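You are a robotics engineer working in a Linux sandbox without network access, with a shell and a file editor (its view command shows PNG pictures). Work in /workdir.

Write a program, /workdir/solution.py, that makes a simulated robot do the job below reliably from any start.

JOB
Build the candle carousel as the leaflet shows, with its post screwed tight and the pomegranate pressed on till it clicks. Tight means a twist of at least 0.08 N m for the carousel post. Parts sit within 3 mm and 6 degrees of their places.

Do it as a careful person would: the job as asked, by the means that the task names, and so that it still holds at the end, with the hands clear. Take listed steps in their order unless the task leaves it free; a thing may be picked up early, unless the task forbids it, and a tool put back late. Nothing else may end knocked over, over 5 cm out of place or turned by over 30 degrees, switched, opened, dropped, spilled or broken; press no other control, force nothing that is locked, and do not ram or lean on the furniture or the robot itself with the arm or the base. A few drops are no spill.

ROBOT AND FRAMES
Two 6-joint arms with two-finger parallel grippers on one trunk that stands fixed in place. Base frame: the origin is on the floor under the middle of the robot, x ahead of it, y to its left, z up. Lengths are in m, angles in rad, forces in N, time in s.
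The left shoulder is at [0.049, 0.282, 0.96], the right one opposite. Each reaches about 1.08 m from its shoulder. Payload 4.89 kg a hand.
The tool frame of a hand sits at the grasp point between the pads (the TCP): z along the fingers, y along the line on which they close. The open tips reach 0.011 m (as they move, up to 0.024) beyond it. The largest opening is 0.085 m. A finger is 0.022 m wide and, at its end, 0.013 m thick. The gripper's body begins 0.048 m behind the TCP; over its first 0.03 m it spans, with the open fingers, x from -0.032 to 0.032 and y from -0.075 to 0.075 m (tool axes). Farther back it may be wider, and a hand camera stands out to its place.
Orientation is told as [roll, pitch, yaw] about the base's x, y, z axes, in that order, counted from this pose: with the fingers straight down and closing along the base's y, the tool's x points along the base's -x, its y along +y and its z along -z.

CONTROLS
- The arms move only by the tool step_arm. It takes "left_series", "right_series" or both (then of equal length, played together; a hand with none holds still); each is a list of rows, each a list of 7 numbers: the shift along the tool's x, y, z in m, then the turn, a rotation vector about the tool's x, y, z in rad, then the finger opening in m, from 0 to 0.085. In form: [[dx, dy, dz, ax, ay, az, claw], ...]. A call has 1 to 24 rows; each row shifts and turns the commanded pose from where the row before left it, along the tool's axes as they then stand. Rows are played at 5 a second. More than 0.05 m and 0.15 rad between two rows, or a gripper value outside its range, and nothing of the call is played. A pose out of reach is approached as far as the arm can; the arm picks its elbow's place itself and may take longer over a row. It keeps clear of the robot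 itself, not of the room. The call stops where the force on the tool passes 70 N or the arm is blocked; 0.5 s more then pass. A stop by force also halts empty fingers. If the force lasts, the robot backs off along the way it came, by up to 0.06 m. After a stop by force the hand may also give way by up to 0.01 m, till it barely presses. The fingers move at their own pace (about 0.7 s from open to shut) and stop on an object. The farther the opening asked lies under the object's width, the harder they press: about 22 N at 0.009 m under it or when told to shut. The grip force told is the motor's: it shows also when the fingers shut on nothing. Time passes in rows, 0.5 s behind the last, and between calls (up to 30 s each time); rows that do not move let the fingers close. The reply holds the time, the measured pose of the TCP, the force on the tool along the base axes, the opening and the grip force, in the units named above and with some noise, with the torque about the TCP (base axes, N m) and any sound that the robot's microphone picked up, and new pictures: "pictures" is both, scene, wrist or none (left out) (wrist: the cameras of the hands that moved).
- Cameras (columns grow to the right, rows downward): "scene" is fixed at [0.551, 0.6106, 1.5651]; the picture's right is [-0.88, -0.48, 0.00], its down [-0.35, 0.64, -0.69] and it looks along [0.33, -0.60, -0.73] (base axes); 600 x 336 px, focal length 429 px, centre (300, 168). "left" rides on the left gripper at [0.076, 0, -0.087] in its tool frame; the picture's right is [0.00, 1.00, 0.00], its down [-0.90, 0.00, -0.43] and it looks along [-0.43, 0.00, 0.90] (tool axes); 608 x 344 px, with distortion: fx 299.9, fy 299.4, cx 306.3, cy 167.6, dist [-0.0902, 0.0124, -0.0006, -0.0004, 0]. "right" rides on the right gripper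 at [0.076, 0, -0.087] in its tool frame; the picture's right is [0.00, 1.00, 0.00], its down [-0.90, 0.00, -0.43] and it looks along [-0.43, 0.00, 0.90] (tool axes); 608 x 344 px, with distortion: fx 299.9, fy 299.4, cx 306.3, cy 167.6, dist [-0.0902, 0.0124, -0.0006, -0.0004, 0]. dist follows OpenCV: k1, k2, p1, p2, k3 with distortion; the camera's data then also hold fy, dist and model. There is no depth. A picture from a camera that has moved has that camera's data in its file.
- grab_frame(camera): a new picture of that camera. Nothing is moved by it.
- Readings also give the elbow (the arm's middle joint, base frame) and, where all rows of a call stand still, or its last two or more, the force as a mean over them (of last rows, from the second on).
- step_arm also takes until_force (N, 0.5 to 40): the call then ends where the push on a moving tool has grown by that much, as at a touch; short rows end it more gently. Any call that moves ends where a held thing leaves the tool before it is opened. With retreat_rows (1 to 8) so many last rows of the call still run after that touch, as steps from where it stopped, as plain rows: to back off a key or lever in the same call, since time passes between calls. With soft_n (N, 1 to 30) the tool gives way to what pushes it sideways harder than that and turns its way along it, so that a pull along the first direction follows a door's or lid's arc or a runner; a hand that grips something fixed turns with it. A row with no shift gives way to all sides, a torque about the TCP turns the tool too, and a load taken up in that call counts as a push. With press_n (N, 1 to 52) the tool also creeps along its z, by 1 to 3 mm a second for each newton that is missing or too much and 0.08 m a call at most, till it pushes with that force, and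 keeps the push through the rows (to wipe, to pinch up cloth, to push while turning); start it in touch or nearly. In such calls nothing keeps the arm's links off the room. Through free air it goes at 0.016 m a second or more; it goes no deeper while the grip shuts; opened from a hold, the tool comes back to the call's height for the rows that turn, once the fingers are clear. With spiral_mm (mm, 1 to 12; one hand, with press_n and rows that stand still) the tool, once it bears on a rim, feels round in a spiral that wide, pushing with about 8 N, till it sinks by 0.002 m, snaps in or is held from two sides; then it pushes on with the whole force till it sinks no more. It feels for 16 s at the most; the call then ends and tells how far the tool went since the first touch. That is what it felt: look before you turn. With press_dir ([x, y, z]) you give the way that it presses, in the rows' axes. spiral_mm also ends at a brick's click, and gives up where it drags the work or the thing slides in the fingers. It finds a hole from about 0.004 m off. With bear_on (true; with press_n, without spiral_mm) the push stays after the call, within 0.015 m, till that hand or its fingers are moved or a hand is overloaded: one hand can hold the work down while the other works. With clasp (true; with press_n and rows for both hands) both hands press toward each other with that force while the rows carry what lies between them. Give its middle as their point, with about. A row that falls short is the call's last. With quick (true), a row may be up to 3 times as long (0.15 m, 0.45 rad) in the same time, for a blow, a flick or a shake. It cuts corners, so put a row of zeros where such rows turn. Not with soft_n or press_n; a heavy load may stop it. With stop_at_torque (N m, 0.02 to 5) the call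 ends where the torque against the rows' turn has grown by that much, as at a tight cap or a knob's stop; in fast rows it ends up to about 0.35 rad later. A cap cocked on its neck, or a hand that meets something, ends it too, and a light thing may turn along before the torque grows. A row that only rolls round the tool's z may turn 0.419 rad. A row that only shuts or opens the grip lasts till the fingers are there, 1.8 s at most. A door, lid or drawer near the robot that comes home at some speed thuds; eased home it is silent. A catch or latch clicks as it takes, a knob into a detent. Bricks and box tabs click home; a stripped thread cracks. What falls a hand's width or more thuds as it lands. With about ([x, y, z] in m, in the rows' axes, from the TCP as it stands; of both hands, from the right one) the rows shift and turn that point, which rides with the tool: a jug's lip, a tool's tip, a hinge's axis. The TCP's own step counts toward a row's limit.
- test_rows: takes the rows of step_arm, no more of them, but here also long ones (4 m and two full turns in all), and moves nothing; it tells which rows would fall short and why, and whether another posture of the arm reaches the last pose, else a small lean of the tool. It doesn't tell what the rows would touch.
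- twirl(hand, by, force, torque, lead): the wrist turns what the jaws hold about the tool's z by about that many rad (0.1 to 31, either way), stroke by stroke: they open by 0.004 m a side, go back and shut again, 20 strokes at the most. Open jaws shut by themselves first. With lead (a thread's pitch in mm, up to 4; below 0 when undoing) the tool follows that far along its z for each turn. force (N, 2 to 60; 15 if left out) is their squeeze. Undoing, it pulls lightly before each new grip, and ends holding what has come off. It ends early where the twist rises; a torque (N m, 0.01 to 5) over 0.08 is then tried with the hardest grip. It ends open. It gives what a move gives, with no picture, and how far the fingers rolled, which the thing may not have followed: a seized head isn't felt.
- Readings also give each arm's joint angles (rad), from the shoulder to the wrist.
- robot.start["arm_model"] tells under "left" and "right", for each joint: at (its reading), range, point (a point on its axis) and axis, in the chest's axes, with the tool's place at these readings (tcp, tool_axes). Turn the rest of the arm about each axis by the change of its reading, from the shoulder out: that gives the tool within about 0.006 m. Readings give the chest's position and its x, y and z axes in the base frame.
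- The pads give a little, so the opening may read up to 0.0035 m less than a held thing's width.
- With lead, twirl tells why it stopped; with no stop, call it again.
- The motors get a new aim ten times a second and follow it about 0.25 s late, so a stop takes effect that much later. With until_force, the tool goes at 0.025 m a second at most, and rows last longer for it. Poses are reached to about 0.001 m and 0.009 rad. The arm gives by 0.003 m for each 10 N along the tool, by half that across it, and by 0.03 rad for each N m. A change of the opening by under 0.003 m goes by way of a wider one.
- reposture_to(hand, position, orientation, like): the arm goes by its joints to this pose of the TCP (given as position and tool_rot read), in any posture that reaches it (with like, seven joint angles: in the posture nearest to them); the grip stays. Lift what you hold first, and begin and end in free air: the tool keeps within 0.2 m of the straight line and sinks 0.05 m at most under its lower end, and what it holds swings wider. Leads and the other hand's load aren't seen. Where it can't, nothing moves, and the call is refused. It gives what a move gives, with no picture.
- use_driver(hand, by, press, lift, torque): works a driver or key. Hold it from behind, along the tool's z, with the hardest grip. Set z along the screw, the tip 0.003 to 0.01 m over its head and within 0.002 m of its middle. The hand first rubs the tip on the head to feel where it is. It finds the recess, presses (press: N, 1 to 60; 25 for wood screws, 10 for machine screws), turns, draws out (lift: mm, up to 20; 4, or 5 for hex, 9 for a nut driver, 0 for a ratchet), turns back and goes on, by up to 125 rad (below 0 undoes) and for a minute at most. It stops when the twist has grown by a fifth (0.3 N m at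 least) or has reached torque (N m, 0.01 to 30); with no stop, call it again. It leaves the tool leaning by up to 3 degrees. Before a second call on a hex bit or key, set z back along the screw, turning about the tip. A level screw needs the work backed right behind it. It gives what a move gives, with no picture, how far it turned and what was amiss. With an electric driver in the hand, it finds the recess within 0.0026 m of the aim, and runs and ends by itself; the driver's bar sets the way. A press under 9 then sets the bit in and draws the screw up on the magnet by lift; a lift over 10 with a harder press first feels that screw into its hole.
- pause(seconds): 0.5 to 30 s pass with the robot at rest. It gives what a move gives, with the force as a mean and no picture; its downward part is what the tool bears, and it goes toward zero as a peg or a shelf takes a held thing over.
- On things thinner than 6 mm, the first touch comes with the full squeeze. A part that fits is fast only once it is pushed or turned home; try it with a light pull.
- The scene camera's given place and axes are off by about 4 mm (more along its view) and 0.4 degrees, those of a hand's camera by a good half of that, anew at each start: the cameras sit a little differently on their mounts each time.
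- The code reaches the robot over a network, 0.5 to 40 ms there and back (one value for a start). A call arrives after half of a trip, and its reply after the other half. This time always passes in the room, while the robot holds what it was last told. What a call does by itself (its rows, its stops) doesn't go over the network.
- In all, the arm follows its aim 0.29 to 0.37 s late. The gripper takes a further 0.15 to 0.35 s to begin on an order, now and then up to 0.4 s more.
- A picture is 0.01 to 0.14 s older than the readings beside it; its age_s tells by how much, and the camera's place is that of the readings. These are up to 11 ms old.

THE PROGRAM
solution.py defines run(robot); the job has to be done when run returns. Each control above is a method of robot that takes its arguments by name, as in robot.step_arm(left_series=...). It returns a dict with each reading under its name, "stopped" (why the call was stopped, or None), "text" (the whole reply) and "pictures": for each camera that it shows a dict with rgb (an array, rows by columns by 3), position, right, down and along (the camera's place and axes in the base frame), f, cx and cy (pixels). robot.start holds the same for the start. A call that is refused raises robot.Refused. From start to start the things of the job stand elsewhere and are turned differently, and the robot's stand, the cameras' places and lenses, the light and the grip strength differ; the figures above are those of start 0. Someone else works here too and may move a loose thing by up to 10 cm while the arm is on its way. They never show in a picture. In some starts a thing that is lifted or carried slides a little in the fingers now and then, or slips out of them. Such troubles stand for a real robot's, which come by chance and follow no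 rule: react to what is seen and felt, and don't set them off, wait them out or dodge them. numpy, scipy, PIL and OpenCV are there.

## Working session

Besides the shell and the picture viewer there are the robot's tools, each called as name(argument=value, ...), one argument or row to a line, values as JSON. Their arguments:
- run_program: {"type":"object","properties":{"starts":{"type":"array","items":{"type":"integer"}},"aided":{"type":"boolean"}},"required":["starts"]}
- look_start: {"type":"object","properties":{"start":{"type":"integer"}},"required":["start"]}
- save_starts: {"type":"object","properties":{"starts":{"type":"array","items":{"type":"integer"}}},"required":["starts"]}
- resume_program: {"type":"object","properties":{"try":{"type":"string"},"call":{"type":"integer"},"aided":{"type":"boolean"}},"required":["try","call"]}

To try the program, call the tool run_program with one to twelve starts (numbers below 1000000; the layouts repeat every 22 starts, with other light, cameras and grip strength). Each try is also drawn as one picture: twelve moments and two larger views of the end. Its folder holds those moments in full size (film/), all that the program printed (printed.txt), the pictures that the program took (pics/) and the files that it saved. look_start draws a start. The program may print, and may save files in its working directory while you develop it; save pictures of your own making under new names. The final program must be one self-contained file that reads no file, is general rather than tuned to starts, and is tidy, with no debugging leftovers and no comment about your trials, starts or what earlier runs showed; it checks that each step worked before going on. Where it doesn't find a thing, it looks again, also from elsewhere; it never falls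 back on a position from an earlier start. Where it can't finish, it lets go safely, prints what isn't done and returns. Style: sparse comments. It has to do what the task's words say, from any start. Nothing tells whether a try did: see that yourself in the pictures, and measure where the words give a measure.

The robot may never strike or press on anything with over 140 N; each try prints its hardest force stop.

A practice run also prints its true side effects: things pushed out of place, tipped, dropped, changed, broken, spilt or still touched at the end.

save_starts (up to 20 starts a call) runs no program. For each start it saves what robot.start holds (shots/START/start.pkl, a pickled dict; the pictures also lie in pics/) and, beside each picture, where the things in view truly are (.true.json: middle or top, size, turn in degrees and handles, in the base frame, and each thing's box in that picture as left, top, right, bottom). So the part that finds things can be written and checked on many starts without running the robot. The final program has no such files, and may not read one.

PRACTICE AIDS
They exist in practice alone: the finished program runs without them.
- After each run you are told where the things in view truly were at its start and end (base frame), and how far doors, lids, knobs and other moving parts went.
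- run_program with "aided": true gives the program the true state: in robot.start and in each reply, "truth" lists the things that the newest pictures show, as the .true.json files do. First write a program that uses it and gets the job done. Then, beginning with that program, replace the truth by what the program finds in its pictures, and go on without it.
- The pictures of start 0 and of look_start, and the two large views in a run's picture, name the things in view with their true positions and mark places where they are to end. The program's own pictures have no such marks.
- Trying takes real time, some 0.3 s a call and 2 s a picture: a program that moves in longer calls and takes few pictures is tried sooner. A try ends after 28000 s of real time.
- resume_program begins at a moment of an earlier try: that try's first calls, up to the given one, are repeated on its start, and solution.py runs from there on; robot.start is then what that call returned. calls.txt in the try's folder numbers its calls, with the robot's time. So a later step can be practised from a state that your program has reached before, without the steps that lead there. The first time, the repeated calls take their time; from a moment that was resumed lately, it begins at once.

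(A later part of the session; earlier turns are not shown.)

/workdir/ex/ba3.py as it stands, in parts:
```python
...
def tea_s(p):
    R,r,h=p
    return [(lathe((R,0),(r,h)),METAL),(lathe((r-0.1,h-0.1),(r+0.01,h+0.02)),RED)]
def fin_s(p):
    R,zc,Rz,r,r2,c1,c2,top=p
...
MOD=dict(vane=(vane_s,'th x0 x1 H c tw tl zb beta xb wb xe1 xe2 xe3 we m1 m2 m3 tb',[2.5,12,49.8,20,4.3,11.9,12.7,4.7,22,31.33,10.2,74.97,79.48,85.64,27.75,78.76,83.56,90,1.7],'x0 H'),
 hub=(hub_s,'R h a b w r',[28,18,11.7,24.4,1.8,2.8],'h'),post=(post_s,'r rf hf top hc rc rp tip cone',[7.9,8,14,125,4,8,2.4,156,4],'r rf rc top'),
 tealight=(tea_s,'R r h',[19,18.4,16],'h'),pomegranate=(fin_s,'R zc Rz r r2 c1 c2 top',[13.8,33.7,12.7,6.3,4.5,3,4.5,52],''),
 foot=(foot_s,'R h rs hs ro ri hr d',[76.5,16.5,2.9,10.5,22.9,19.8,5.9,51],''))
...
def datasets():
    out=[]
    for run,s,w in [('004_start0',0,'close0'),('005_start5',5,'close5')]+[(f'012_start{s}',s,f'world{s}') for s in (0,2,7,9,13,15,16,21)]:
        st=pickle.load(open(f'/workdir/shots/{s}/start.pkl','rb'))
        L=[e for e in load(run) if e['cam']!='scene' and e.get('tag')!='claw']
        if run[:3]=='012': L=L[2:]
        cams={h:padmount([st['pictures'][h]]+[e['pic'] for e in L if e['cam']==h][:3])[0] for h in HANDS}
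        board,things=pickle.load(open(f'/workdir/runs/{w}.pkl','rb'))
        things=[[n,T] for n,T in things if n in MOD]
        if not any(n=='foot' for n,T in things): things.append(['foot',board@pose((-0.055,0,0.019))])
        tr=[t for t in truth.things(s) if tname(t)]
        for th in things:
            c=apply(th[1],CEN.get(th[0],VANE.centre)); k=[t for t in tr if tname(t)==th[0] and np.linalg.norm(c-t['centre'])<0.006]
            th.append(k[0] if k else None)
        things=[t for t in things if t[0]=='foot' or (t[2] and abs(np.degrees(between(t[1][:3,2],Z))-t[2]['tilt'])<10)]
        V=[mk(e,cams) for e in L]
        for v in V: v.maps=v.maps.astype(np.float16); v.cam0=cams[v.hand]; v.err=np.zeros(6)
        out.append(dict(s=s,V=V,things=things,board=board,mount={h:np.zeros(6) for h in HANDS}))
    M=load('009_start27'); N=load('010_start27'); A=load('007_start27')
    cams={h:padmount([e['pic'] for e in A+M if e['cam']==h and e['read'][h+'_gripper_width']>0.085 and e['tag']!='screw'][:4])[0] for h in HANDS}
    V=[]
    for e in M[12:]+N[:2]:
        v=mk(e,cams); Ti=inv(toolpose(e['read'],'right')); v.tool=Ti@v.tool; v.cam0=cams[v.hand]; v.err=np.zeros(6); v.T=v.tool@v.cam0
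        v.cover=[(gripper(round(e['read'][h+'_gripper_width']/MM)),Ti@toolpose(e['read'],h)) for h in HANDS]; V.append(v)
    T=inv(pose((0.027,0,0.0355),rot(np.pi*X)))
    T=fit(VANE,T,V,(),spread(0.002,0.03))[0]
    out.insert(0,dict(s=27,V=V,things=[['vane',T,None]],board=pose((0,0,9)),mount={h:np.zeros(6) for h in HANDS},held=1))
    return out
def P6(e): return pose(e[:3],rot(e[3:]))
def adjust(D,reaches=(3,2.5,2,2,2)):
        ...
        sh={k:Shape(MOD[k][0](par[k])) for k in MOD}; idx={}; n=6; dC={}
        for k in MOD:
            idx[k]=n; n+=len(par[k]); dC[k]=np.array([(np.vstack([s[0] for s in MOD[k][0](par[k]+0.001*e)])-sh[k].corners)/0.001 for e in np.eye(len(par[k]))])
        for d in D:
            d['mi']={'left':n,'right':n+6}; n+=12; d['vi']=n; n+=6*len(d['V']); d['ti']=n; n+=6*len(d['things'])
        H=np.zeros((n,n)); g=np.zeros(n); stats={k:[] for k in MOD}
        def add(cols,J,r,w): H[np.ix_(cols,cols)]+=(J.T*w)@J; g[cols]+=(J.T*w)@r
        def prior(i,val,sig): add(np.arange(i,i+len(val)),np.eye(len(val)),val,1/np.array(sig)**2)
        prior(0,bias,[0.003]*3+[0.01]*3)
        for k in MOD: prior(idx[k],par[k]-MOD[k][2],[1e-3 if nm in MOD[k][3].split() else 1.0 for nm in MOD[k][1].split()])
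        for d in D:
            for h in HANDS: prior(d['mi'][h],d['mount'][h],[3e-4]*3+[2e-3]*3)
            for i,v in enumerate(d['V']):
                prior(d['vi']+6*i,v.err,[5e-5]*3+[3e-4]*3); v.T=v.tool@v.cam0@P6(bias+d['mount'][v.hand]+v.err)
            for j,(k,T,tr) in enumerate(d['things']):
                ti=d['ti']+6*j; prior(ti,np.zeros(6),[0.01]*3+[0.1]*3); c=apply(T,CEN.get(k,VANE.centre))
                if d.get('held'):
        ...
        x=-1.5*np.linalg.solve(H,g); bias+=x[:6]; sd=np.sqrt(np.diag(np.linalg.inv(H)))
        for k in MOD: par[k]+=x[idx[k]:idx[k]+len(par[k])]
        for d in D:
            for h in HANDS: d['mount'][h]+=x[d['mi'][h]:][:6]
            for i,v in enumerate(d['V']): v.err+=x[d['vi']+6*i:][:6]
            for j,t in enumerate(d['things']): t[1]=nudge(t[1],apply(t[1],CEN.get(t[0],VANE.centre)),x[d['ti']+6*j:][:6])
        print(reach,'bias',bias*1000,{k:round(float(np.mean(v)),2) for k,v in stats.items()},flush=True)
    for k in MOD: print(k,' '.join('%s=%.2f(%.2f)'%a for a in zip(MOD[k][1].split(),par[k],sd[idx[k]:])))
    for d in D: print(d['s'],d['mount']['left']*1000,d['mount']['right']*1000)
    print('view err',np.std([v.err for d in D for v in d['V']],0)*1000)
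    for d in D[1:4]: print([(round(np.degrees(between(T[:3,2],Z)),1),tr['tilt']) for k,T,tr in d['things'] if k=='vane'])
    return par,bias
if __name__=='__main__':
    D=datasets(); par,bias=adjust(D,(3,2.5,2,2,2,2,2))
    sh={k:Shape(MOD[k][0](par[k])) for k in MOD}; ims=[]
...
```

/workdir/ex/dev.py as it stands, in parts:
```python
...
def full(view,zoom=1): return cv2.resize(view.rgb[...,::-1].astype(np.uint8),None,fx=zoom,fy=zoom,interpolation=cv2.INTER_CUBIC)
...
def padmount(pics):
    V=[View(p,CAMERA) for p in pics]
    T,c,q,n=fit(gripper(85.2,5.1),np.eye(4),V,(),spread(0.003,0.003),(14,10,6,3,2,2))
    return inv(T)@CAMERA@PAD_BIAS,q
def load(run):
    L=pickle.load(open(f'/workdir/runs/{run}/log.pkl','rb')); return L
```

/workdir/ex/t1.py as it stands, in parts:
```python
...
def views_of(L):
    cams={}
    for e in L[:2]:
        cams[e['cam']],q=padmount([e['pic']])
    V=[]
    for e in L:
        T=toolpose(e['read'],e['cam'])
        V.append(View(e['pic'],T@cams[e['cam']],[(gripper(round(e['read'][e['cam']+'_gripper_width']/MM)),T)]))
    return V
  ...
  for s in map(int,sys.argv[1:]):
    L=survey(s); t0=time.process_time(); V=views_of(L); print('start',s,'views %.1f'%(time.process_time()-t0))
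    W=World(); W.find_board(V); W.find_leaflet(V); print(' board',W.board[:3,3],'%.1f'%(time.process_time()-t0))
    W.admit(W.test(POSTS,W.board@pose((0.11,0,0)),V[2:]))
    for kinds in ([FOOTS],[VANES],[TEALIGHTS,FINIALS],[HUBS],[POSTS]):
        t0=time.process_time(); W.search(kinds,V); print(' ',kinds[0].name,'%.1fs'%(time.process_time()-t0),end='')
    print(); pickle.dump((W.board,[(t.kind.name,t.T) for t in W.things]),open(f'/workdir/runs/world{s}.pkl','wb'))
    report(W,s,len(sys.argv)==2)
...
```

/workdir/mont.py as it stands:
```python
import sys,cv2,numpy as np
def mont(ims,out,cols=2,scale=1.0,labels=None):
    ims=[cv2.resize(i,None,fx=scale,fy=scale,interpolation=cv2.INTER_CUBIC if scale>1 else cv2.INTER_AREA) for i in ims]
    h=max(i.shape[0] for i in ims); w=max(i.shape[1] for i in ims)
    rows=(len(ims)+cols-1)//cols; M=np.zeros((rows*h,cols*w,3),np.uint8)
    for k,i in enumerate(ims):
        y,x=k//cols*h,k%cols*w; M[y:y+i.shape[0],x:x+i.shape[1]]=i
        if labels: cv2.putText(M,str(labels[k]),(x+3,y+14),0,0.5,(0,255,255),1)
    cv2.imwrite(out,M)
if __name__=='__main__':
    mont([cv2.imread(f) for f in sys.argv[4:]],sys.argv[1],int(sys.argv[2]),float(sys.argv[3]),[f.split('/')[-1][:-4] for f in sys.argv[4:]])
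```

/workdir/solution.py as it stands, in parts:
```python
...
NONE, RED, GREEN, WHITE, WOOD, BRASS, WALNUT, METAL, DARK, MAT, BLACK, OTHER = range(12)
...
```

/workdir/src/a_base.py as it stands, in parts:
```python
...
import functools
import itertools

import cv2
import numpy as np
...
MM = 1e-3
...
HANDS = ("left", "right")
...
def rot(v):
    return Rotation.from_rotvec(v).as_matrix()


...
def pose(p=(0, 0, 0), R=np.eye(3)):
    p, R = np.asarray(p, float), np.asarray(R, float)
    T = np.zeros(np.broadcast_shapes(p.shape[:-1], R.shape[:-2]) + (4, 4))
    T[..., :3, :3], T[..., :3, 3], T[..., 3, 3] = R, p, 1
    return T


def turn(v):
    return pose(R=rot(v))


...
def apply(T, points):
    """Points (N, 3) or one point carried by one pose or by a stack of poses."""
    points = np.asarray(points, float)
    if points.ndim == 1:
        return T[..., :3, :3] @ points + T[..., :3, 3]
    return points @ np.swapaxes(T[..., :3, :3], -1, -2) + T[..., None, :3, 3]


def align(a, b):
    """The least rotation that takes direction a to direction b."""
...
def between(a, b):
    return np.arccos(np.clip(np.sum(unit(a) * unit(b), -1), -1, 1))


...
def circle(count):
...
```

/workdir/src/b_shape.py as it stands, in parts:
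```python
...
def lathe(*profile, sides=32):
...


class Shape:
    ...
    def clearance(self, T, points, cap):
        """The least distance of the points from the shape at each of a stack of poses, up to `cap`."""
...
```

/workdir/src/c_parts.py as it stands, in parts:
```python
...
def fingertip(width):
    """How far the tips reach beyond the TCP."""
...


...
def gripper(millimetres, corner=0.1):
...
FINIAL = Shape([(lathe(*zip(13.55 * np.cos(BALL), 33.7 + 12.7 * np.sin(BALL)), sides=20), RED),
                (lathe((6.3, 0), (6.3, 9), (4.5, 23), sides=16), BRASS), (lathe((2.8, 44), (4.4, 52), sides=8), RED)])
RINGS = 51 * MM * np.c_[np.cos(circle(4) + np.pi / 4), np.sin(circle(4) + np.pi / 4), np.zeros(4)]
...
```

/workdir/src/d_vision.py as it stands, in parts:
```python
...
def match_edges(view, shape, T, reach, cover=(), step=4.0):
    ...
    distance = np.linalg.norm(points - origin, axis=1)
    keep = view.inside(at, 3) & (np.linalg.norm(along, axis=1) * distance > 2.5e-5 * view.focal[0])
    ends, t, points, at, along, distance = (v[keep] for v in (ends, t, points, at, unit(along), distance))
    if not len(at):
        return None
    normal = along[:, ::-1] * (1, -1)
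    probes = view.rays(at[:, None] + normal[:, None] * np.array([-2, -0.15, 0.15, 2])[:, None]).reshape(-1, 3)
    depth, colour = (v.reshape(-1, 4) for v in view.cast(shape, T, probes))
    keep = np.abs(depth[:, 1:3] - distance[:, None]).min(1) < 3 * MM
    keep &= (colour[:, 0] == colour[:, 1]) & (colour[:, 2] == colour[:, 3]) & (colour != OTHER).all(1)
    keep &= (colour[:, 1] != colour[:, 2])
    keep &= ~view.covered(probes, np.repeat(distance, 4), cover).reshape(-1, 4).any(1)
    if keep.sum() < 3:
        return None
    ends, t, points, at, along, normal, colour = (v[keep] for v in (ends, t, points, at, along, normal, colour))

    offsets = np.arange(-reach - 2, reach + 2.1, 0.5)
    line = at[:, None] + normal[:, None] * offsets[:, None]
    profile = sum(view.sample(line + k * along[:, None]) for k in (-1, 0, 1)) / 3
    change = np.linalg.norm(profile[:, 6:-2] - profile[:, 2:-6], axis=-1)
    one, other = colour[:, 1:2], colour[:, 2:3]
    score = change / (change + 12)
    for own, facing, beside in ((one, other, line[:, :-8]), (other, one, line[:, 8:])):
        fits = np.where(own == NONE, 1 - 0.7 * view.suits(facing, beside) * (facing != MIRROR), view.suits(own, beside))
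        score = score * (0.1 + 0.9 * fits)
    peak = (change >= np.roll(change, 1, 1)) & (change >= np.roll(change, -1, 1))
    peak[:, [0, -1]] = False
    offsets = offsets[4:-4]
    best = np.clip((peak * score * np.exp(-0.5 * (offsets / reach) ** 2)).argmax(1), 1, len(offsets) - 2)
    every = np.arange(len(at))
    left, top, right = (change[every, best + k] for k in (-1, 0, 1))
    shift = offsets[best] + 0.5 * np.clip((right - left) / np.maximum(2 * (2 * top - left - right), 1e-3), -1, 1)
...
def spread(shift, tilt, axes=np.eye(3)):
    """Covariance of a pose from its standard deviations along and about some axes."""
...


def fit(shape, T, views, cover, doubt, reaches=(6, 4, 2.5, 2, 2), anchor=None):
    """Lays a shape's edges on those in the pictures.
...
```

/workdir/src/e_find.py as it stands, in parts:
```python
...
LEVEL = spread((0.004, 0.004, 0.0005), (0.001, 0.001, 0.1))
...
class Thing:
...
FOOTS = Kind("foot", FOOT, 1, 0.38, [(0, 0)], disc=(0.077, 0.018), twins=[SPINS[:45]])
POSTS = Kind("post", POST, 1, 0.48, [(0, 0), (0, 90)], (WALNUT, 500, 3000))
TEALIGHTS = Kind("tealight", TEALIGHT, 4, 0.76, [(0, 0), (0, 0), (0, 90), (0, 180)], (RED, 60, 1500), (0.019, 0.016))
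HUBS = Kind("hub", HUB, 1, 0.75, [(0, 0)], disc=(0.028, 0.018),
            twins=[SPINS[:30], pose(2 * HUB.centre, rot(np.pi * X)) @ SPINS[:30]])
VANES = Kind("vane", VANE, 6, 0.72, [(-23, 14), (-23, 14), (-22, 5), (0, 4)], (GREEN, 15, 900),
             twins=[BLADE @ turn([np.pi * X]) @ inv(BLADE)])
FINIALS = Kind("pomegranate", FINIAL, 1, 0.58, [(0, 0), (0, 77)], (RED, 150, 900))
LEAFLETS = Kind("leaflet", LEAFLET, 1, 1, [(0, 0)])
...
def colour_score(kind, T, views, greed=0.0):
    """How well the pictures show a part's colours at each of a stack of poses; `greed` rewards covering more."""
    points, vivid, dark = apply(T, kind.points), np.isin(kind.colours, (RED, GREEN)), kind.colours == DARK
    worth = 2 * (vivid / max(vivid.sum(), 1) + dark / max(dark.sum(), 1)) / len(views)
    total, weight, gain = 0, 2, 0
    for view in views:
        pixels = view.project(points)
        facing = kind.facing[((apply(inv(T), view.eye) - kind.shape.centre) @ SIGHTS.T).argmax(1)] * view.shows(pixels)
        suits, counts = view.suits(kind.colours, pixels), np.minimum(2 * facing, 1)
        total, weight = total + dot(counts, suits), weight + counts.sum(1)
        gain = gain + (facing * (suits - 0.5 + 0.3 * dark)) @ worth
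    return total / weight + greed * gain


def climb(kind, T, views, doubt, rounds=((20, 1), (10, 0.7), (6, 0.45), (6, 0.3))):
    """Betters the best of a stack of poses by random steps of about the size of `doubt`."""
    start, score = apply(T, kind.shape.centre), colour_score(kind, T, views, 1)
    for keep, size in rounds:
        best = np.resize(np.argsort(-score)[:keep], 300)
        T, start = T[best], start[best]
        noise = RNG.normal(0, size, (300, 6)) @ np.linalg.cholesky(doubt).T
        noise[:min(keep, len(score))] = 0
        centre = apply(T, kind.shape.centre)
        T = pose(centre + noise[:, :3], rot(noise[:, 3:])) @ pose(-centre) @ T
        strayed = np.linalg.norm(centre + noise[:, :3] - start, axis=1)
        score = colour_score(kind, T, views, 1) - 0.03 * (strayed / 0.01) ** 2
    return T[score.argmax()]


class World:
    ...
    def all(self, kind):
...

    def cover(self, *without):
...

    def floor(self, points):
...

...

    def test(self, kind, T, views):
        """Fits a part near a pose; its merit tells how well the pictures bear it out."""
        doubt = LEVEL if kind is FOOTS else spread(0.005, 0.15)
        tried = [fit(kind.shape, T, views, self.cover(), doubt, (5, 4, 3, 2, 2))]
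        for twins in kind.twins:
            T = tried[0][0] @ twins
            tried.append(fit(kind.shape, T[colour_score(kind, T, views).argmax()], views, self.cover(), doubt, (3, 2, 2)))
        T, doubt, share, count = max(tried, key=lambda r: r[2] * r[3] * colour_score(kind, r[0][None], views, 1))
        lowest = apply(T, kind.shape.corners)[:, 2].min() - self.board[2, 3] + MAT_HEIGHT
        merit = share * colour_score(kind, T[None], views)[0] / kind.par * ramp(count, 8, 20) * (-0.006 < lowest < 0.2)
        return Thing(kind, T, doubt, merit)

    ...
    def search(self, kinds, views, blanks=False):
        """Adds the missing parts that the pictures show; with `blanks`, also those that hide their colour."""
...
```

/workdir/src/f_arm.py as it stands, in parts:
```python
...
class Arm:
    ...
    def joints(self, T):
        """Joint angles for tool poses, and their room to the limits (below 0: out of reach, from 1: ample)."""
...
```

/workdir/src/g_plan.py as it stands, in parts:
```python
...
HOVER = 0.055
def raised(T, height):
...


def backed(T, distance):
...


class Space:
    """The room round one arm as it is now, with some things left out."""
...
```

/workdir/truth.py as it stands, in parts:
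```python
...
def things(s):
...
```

View /workdir/v.png

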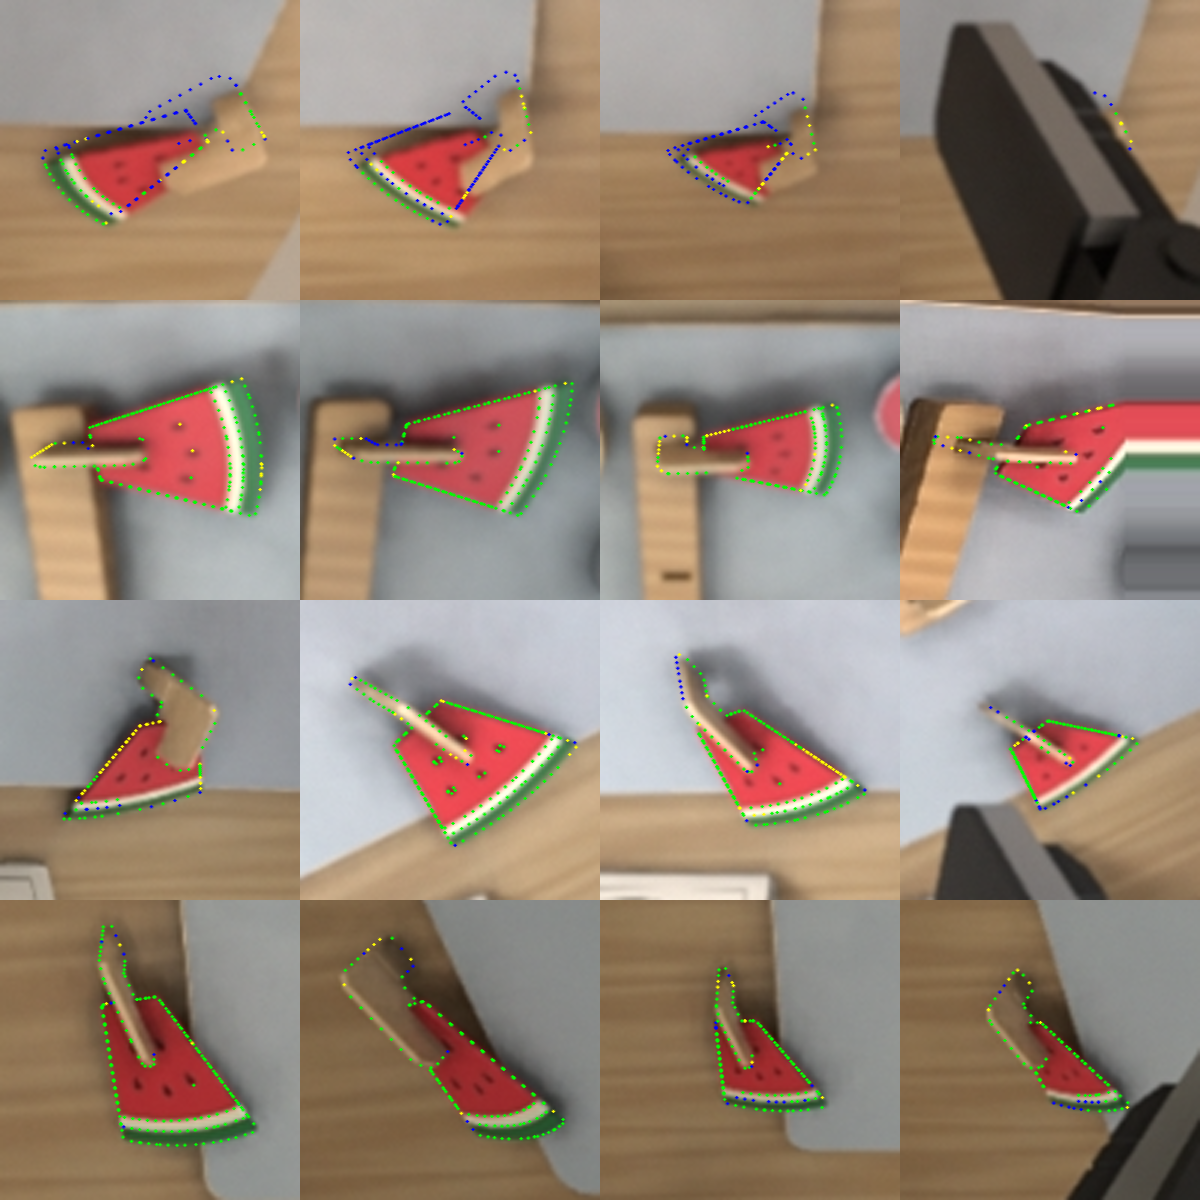

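```bash
cd /workdir; python3 - <<'EOF'
p='src/e_find.py'; s=open(p).read()
s=s.replace("np.minimum(2 * facing, 1)\n","np.minimum(2 * facing, 1) * ~dark\n")
s=s.replace("def climb(kind, T, views, doubt, rounds=((20, 1), (10, 0.7), (6, 0.45), (6, 0.3))):","def climb(kind, T, views, doubt):")
s=s.replace("    for keep, size in rounds:","    for keep, size in zip((40, 30, 20, 15, 10, 8, 6, 5, 4, 3), np.geomspace(1, 0.2, 10)):")
s=s.replace("VANE, 6, 0.72","VANE, 6, 0.77").replace("HUB, 1, 0.75","HUB, 1, 0.82")
s=s.replace("TEALIGHT, 4, 0.76, [(0, 0), (0, 0), (0, 90), (0, 180)]","TEALIGHT, 4, 0.76, [(0, 0), (0, 90), (0, 180)]")
a=s.index("    def test("); b=s.index("        lowest = apply(T, kind.shape.corners)[:, 2].min()")
s=s[:a]+'''    def rested(self, kind, T):
        """The nearest pose in which a round part lies still on the mat or the desk."""
        rests = kind.rests[:, :, 2] @ rot(-np.arctan2(T[1, 2], T[0, 2]) * Z)
        R = align(T[:3, 2], rests[(rests @ T[:3, 2]).argmax()]) @ T[:3, :3]
        centre = apply(T, kind.shape.centre)
        centre[2] = self.floor(centre) - ((kind.shape.corners - kind.shape.centre) @ R[2]).min()
        return pose(centre - R @ kind.shape.centre, R)

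    def test(self, kind, T, views):
        """Fits a part near a pose; its merit tells how well the pictures bear it out."""
        def attempt(T, doubt, reaches, favour=1.0):
            T, doubt, share, count = fit(kind.shape, T, views, self.cover(), doubt, reaches)
            return favour * share * count * colour_score(kind, T[None], views, 1)[0], T, doubt, share, count

        doubt = LEVEL if kind is FOOTS else spread(0.005, 0.15)
        tried = [attempt(T, doubt, (6, 5, 4, 3, 2, 2))]
        for twins in kind.twins:
            T = tried[0][1] @ twins
            tried.append(attempt(T[colour_score(kind, T, views, 1).argmax()], doubt, (3, 2, 2)))
        if kind not in (FOOTS, VANES):
            tried.append(attempt(self.rested(kind, max(tried, key=itemgetter(0))[1]), LEVEL, (4, 3, 2), 1.15))
        _, T, doubt, share, count = max(tried, key=itemgetter(0))
'''+s[b:]
open(p,'w').write(s)
p='src/a_base.py'; s=open(p).read()
s=s.replace("import itertools\n","import itertools\nfrom operator import itemgetter\n")
open(p,'w').write(s)
p='ex/t1.py'; s=open(p).read()
s=s.replace("cams[e['cam']],q=padmount([e['pic']])","cams[e['cam']],q=padmount([x['pic'] for x in L if x['cam']==e['cam']])").replace("else 9)","else 4)")
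s=s.replace("print('start',s,'views %.1f'%(time.process_time()-t0))","pass").replace("; print(' board',W.board[:3,3],'%.1f'%(time.process_time()-t0))","").replace("t0=time.process_time(); W.search(kinds,V); print(' ',kinds[0].name,'%.1fs'%(time.process_time()-t0),end='')","W.search(kinds,V)").replace("    print(); pickle","    print('start',s,'%.0fs'%(time.process_time()-t0),end=';'); pickle")
open(p,'w').write(s)
EOF
python3 - <<'EOF'
exec(open('/workdir/ex/dev.py').read())
# resting tilt of the finial
for t in range(66,84,2):
    R=rot(np.radians(t)*Y); z=FINIAL.corners@R[2]; print(t,round(z[:200].min()*1000,2),round(z[200:248].min()*1000,2),end=' | ')
EOF
cd ex; time (python3 t1.py 0 1 2 3 4 5 6 7 8 9 10 > /tmp/a.txt &  python3 t1.py 11 12 13 14 15 16 17 18 19 20 21 > /tmp/b.txt; wait; cat /tmp/a.txt /tmp/b.txt)
```

```text
66 0.22 -5.83 | 68 -0.85 -5.92 | 70 -1.92 -6.0 | 72 -3.02 -6.07 | 74 -4.22 -6.13 | 76 -5.41 -6.19 | 78 -6.6 -6.24 | 80 -7.78 -6.28 | 82 -8.95 -6.32 | start 0 25s;start 1 29s;  vane        [0.922 0.215 0.745] err [ 0.805  0.503 -0.267] tilt 28/29 yaw -2/-2.0 merit 0.65
  tealight    [0.837 0.339 0.75 ] err [ 0.315  0.071 -1.295] tilt 6/0 yaw -155/58.0 merit 0.97
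  tealight    [ 0.753 -0.099  0.75 ] err [-0.227  0.011 -0.843] tilt 6/0 yaw 165/67.0 merit 1.06
start 2 26s;  vane        [0.955 0.353 0.743] err [ 0.952  0.47  -0.608] tilt 33/32 yaw -41/-41.0 merit 0.65
  tealight    [ 0.807 -0.301  0.75 ] err [ 0.344 -0.373 -1.191] tilt 5/0 yaw 46/175.0 merit 1.09
start 3 22s;start 4 24s;  vane        [0.917 0.136 0.747] err [ 0.444 -0.181  0.417] tilt 22/22 yaw 23/23.0 merit 0.69
  tealight    [0.813 0.244 0.75 ] err [ 0.041 -0.002 -0.75 ] tilt 5/0 yaw 38/99.0 merit 1.12
  hub         [ 0.862 -0.005  0.748] err [-0.061  0.247  0.397] tilt 0/0 yaw 76/16.0 merit 0.67
start 5 24s;start 6 21s;  tealight    [ 0.817 -0.21   0.751] err [-0.246 -0.37  -0.428] tilt 6/0 yaw 33/12.0 merit 1.10
start 7 23s;  tealight    [0.903 0.334 0.751] err [-0.473  0.079 -0.043] tilt 6/0 yaw -115/79.0 merit 1.04
  tealight    [0.714 0.152 0.75 ] err [-0.344  0.314 -1.093] tilt 7/0 yaw -90/143.0 merit 1.13
  tealight    [ 0.771 -0.093  0.751] err [-0.359 -0.491 -0.074] tilt 6/0 yaw -96/84.0 merit 1.10
  MISSED melon vane [0.611, 0.255, 0.747] 97.0 109
start 8 24s;start 9 24s;  tealight    [0.824 0.259 0.75 ] err [-0.226  0.368 -0.5  ] tilt 6/0 yaw 37/-14.0 merit 1.10
  tealight    [0.986 0.298 0.742] err [ 0.105 -0.056 -0.434] tilt 4/0 yaw -139/67.0 merit 1.08
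start 10 27s;  tealight    [0.663 0.32  0.751] err [-0.701  0.288 -0.117] tilt 7/0 yaw 131/92.0 merit 1.04
  tealight    [ 0.996 -0.199  0.742] err [ 0.366 -0.261  0.054] tilt 4/0 yaw -128/15.0 merit 1.20
start 11 25s;  tealight    [0.799 0.35  0.749] err [ 1.007  0.315 -2.494] tilt 8/0 yaw 39/86.0 merit 1.07
start 12 35s;  tealight    [0.656 0.232 0.751] err [-0.768 -0.24   0.367] tilt 7/0 yaw -118/147.0 merit 1.11
  tealight    [0.807 0.152 0.75 ] err [ 0.038  0.063 -0.84 ] tilt 6/0 yaw 22/90.0 merit 1.07
  MISSED melon vane [0.875, -0.433, 0.743] 16.0 8
start 13 25s;  tealight    [ 0.983 -0.278  0.741] err [ 0.805  0.033 -0.628] tilt 4/0 yaw -151/91.0 merit 1.21
start 14 24s;start 15 22s;  tealight    [0.691 0.274 0.751] err [-0.456  0.118  0.361] tilt 5/0 yaw 133/-51.0 merit 1.07
  tealight    [0.764 0.21  0.751] err [-0.659  0.132  0.209] tilt 5/0 yaw -93/-50.0 merit 1.04
start 16 22s;start 17 21s;start 18 23s;start 19 23s;  tealight    [ 0.811 -0.353  0.751] err [-0.355 -0.323 -0.133] tilt 7/0 yaw 38/176.0 merit 1.03
start 20 22s;  tealight    [0.89  0.228 0.75 ] err [-0.063 -0.035 -0.772] tilt 5/0 yaw 46/4.0 merit 1.09
  tealight    [0.711 0.241 0.75 ] err [-0.03   0.309 -1.31 ] tilt 7/0 yaw -158/66.0 merit 1.00
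start 21 24s;  tealight    [ 0.917 -0.1    0.751] err [-0.98   0.554  0.281] tilt 4/0 yaw 46/128.0 merit 1.13
real	5m2.901s
user	9m20.864s
sys	0m2.354s
```

```bash
cd /workdir; python3 - <<'EOF'
p='src/d_vision.py'; s=open(p).read()
s=s.replace(" * (facing != MIRROR)","")
s=s.replace("    keep = np.abs(depth[:, 1:3]","    colour[colour == MIRROR] = NONE\n    keep = np.abs(depth[:, 1:3]")
open(p,'w').write(s)
s=open('ex/ba3.py').read()
s=s.replace("""    R,r,h=p
    return [(lathe((R,0),(r,h)),METAL),(lathe((r-0.1,h-0.1),(r+0.01,h+0.02)),RED)]""","""    R,r,h,d=p
    return [(lathe((R,0),(R,h)),MIRROR),(lathe((r,5),(r,h+0.01)),MIRROR,0),(lathe((r-0.01,4),(r-0.01,h-d)),RED)]""")
s=s.replace("'R r h',[19,18.4,16],'h'","'R r h d',[19,18.4,16,1],'R'")
s=s.replace("if n in MOD]","if n in ('tealight','hub','pomegranate')]").replace("        if not any(n=='foot' for n,T in things): things.append(['foot',board@pose((-0.055,0,0.019))])\n","")
s=s.replace("prior(0,bias,[0.003]*3+[0.01]*3)","prior(0,bias,[1e-5]*6)").replace("x=-1.5*","x=-1.2*")
s=s[:s.index("    M=load('009_start27')")]+s[s.index("    return out\ndef P6"):]
s=s[:s.index("    for d in D: print(d['s']")]+"    return par,bias\nD=datasets(); adjust(D,(3,2,2,2,2))\n"
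open('ex/ba4.py','w').write(s)
EOF
cd ex; python3 ba4.py 2>/dev/null | grep -E "^(2 bias|tealight|pomeg|hub)" | tail -4
```

```text
2 bias [ 0.    -0.001  0.001  0.    -0.    -0.   ] {'vane': nan, 'hub': 0.92, 'post': nan, 'tealight': 0.93, 'pomegranate': 0.88, 'foot': nan}
hub R=27.71(0.02) h=18.00(0.00) a=11.56(0.05) b=24.36(0.05) w=1.88(0.02) r=2.77(0.06)
tealight R=19.00(0.00) r=18.08(0.01) h=16.07(0.10) d=-0.01(0.03)
pomegranate R=13.52(0.03) zc=33.73(0.10) Rz=12.68(0.10) r=6.29(0.04) r2=4.52(0.20) c1=2.11(0.53) c2=4.42(0.10) top=51.70(0.16)
```

```bash
cd /workdir; sed -i 's/TEALIGHT = Shape(.*/TEALIGHT = Shape([(lathe((19, 0), (18.1, 16)), MIRROR), (lathe((18, 15.9), (18.11, 16.02)), RED)])/' src/c_parts.py; sed -i 's/TEALIGHT, 4, 0.76/TEALIGHT, 4, 0.85/' src/e_find.py
cat > src/h_grips.py <<'EOF'

# ---------------------------------------------------------------- grips and seats

OVERHAND = rot(np.pi * X)


class Grip:
    """The tool's pose in a part's frame, with the pads' ends `depth` beyond `point` (all given in mm)."""

    def __init__(self, point, R, width, cost=0.0, depth=5, aside=0, margin=7):
        self.width, self.opening, self.cost = width * MM, (width + 2 * margin) * MM, cost
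        self.T = pose(np.multiply(point, MM) - R @ (aside * MM, 0, fingertip(self.width) - depth * MM), R)

    def clears(self, kind):
        """Whether the open hand gets to the grip past the part itself."""
        poses = backed(self.T, np.array([0, 0.006, 0.012, 0.03]))
        return gripper(round(self.opening / MM)).clearance(poses, kind.cloud, 0.002).min() > 0.0008


def round_grips(width, lowest, pitches):
    for pitch in np.radians(pitches):
        aside = -5 * np.sign(pitch) * (abs(pitch) > 0.3)
        height = lowest + 5 * np.cos(pitch) + (11 - abs(aside)) * abs(np.sin(pitch))
        yield Grip((0, 0, height), OVERHAND @ rot(pitch * Y), width, 0.5 * pitch ** 2, aside=aside)


def tab_grips():
    for x, pitch, flip in itertools.product((23, 30), np.radians((-30, -15, 0, 15, 30, 45)), (0, 1)):
        for z in range(8, 18):
            R = rot(flip * np.pi * Z) @ OVERHAND @ rot(pitch * Y)
            grip = Grip((x, 0, z), R, 2.5, pitch ** 2 + 1.5 * flip + 0.03 * z, margin=5)
            if grip.clears(VANES) and apply(grip.T, gripper(3).corners)[:, 2].min() > 0.003:
                yield grip
                break


TEALIGHTS.grips = list(round_grips(38, 6.5, (-30, -20, -10, 0, 10, 20, 30, 45, 60)))
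HUBS.grips = list(round_grips(55.5, 4, (-30, -15, 0, 15, 30, 45, 60)))
FINIALS.grips = [Grip((0, 0, 33.7), OVERHAND @ rot(pitch * Y), 27, 0.6 * (pitch + 0.3) ** 2, depth=8)
                 for pitch in np.radians((-60, -45, -30, -15, 0, 15, 30, 45, 60))]
POSTS.grips = [Grip((0, 0, 110), OVERHAND @ rot(pitch * Y), 16, pitch ** 2 + 0.1 * (14 - depth), depth, margin=10)
               for pitch, depth in zip(np.radians((-30, -15, 0, 15, 30, -60, -45, 45, 60)), (14,) * 5 + (5,) * 4)]
VANES.grips = list(tab_grips())

# How far each part goes into or over its seat.
ENTRY = {POSTS: 0.0106, TEALIGHTS: 0.006, HUBS: 0.0314, VANES: 0.0128, FINIALS: 0.0104}
COLLAR = 0.125
SEATS = {POSTS: pose([(0, 0, 0)]), TEALIGHTS: pose(RINGS), HUBS: pose([COLLAR * Z]), FINIALS: pose([0.146 * Z]),
         VANES: pose(0.018 * Z, rot(circle(6)[:, None] * Z))}


def spun(kind, T):
    """The poses that are as good as T for a part of this kind."""
    return T @ turn(circle(1 if kind is VANES else 24)[:, None] * Z)


def rate(space, T, paths, claw, load=None, budget=np.inf):
    """The cost of working at each of a stack of tool poses and on the ways that lead there."""
    room = np.min([space.arm.joints(P)[1] for P in (T, *paths)], axis=0)
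    cost = np.where(room > 0.1, 2 * (1 - np.minimum(room, 1)) ** 2 + 0.5 * (1 + T[:, 2, 2]), np.inf)
    least = np.full(len(T), 0.015)
    for P in (T, *paths):
        alive = (cost < budget) & (least > 0.0015)
        least[alive] = np.minimum(least[alive], space.clearance(P[alive], claw, load, 0.015))
    return np.where((least > 0.0015) & (cost < budget), cost + 0.012 / np.maximum(least, 1e-4) - 0.8, np.inf)


def way_out(kind, T):
    """The shift that frees a part from where it lies."""
    return {POSTS: 0.032, VANES: 0.016}.get(kind, 0.008) * T[:3, 2] if T[2, 2] > 0.98 else 0.008 * Z


def best_pick(space, kind, T, grip):
    tools = spun(kind, T) @ grip.T
    lifted = pose(way_out(kind, T)) @ tools
    paths = [backed(tools, 0.015), backed(tools, 0.035), backed(tools, HOVER), lifted, backed(lifted, 0.03)]
    cost = rate(space, tools, paths, grip.opening) + 0.05 * np.abs(space.arm.joints(tools)[0][:, 5])
    return cost.min(), tools[cost.argmin()]


def best_place(space, kind, seats, hold, width):
    """The cost and the tool pose of setting a part on each of some seats; `hold` is the tool in the part's frame."""
    tools = np.array([spun(kind, seat) @ hold for seat in seats])
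    T = tools.reshape(-1, 4, 4)
    paths = [raised(T, ENTRY[kind]), raised(T, ENTRY[kind] + 0.03), backed(T, 0.02), backed(T, HOVER)]
    cost = rate(space, T, paths, width + 0.006) + 0.05 * np.abs(space.arm.joints(T)[0][:, 5])
    cost = cost.reshape(len(seats), -1)
    return cost.min(1), tools[np.arange(len(seats)), cost.argmin(1)]
EOF
cat > ex/p1.py <<'EOF'
from dev import *
KINDS={k.name:k for k in (FOOTS,POSTS,TEALIGHTS,HUBS,VANES,FINIALS,LEAFLETS)}
def world(s):
    W=World(); W.board,th=pickle.load(open(f'/workdir/runs/world{s}.pkl','rb')); W.things=[Thing(KINDS[n],T) for n,T in th]
    for t in W.all(TEALIGHTS):
        if t.T[2,2]>0.985: t.T=W.rested(TEALIGHTS,t.T)
    return W
def arms(s):
    st=pickle.load(open(f'/workdir/shots/{s}/start.pkl','rb')); A=[Arm(None,h,dict(st)) for h in HANDS]
    for a in A: a.busy=False
    return A
def plan(W,A,t,seats):
    out=[]
    for a,o in (A,A[::-1]):
        S=Space(W,a,o,[t]); P=Space(W,a,o,[t]+W.all(FOOTS)+W.all(HUBS)*(t.kind is VANES))
        for g in t.kind.grips:
            c,T=best_pick(S,t.kind,t.T,g)
            if c<np.inf:
                d,U=best_place(P,t.kind,seats,g.T,g.width)
                out+=[(c+e+g.cost,c,e,k,a.hand,g,T,U[k]) for k,e in enumerate(d) if e<np.inf]
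    return min(out,key=itemgetter(0)) if out else None
if __name__=='__main__':
  print(len(VANES.grips),[(np.round(apply(g.T,(0,0,fingertip(g.width)))*1000)[[0,2]].tolist(),round(g.cost,1)) for g in VANES.grips[::2]])
  for s in map(int,sys.argv[1:]):
    W=world(s); A=arms(s); t0=time.process_time(); print('\nL',s,end=': ')
    for kind in (POSTS,TEALIGHTS,HUBS,VANES,FINIALS):
        base=W.all(HUBS if kind is VANES else FOOTS)[0].T; seats=list(base@SEATS[kind])
        for t in sorted(W.all(kind),key=lambda t:np.linalg.norm(t.centre-base[:3,3])):
            r=plan(W,A,t,seats)
            if r:
                print('%s%s %.1f/%.1f/%.1f'%(kind.name[:2],r[4][0].upper(),r[1],r[5].cost,r[2]) if r[0]>2 else kind.name[:2]+r[4][0].upper(),end=' ')
            else: print('[NONE',kind.name,t.centre,'yaw %.0f tilt %.0f]'%(np.degrees(np.arctan2(t.T[1,0],t.T[0,0])),np.degrees(between(t.T[:3,2],Z))),end=' ')
            t.T=seats.pop(r[3] if r else 0)
    print('%.0fs'%(time.process_time()-t0),end='',flush=True)
EOF
cd ex; time (python3 p1.py 0 1 2 3 4 5 6 7 8 9 10 > /tmp/a.txt &  python3 p1.py 11 12 13 14 15 16 17 18 19 20 21 > /tmp/b.txt; wait; cat /tmp/a.txt; tail -n +2 /tmp/b.txt)
```

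```text
14 [([26.0, 9.0], np.float64(2.2)), ([23.0, 11.0], np.float64(0.5)), ([24.0, 9.0], np.float64(0.5)), ([27.0, 11.0], np.float64(1.1)), ([31.0, 11.0], np.float64(2.0)), ([30.0, 12.0], np.float64(2.0)), ([32.0, 12.0], np.float64(0.8))]

L 0: poR teR teL teL teR huL [NONE vane [0.708 0.122 0.748] yaw -77 tilt 28] vaL vaR vaR vaR 0.7/0.5/0.9 vaL 0.1/0.5/4.6 poL 16s
L 1: poL teL teR teL teL huL vaL vaR vaR vaL vaL 0.1/2.0/1.1 vaR poR 26s
L 2: poL teL teL teR teR huL vaL vaL vaR [NONE vane [ 0.68  -0.184  0.748] yaw -29 tilt 27] vaR vaL 0.4/1.1/3.8 poR 23s
L 3: poL teR teL teR teR huR vaR vaL vaL vaR vaL 1.0/0.5/1.1 [NONE vane [ 0.841 -0.336  0.744] yaw 125 tilt 23] poR 24s
L 4: poR teR teL teL teR huL vaR vaR vaL vaL vaL vaR 0.8/0.5/1.3 poR 20s
L 5: poL teR teL teR teL huL vaR vaR vaR vaL vaR vaL poR 18s
L 6: poL teR teR teL teL huL vaR vaL vaR vaL vaL vaR 0.1/2.0/0.8 poR 17s
L 7: poL teR teL teL teR huL vaR vaR [NONE vane [0.867 0.238 0.749] yaw -132 tilt 28] vaL 0.9/0.5/0.8 vaL poR 20s
L 8: poL teR teL teR teL huL vaL vaR 2.2/0.8/0.1 vaR vaL vaR vaL poR 23s
L 9: poL teR teL teL teL huL vaR 2.6/0.5/0.0 vaR vaL vaL vaL 1.0/0.5/1.1 [NONE vane [ 0.848 -0.32   0.748] yaw -175 tilt 90] poL 20s
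L 10: poL teR teL teL teR huR [NONE vane [ 0.808 -0.113  0.748] yaw 132 tilt 27] vaL vaL vaR 0.8/0.5/0.9 vaL vaR 1.0/0.5/0.9 poR 17s
L 11: poL teL teL teR teR 0.7/0.1/1.4 huL vaL vaL 5.2/0.5/0.1 vaR vaR vaL 1.0/0.5/0.9 vaL poR 15s
L 12: poR teL teR teR teL huL [NONE vane [0.813 0.081 0.749] yaw -19 tilt 28] [NONE vane [ 0.849 -0.248  0.749] yaw 57 tilt 28] vaL vaL vaL poL 1.1/0.1/1.4 25s
L 13: poL teR teR teR teL huR vaL vaL vaL vaR 0.1/2.0/0.9 vaL 1.1/0.5/0.8 [NONE vane [ 0.852 -0.281  0.749] yaw 169 tilt 28] poL 20s
L 14: poL teL teR teL teR huL vaR vaR vaL vaR 0.1/2.0/0.8 vaL vaL 0.6/0.5/0.9 poL 21s
L 15: poL teR teR teL teR huL vaL vaR [NONE vane [0.918 0.156 0.749] yaw -172 tilt 28] vaR vaR vaL poR 17s
L 16: poR teR teR teR teL huL vaL vaL vaR vaL 1.7/0.5/0.8 vaR 0.8/0.5/0.9 [NONE vane [0.886 0.23  0.748] yaw -85 tilt 28] poR 18s
L 17: poL teR teL teL teR huR vaR vaR vaL vaL 0.1/2.0/0.9 [NONE vane [ 0.745 -0.305  0.747] yaw -149 tilt 41] [NONE vane [0.921 0.377 0.743] yaw -141 tilt 24] poR 22s
L 18: poL teR teL teR teL huL vaL vaR vaR vaL vaR [NONE vane [0.971 0.357 0.743] yaw -130 tilt 38] poR 22s
L 19: poR teL teR teR teR huL vaR 1.2/0.5/0.5 [NONE vane [ 0.85  -0.087  0.749] yaw -97 tilt 28] vaL vaR vaR 2.3/0.8/1.8 vaL 0.2/2.0/0.8 poR 16s
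L 20: poR teR teL teR teL huL vaR vaL vaR vaR vaR 1.1/0.5/1.1 [NONE vane [0.909 0.343 0.744] yaw -111 tilt 24] poR 20s
L 21: poL teL teR teR teL huL vaL vaR vaL vaR 0.8/0.5/1.1 [NONE vane [ 0.976 -0.25   0.749] yaw -133 tilt 28] vaR poL 24s
real	4m2.619s
user	7m27.298s
sys	0m3.895s
```

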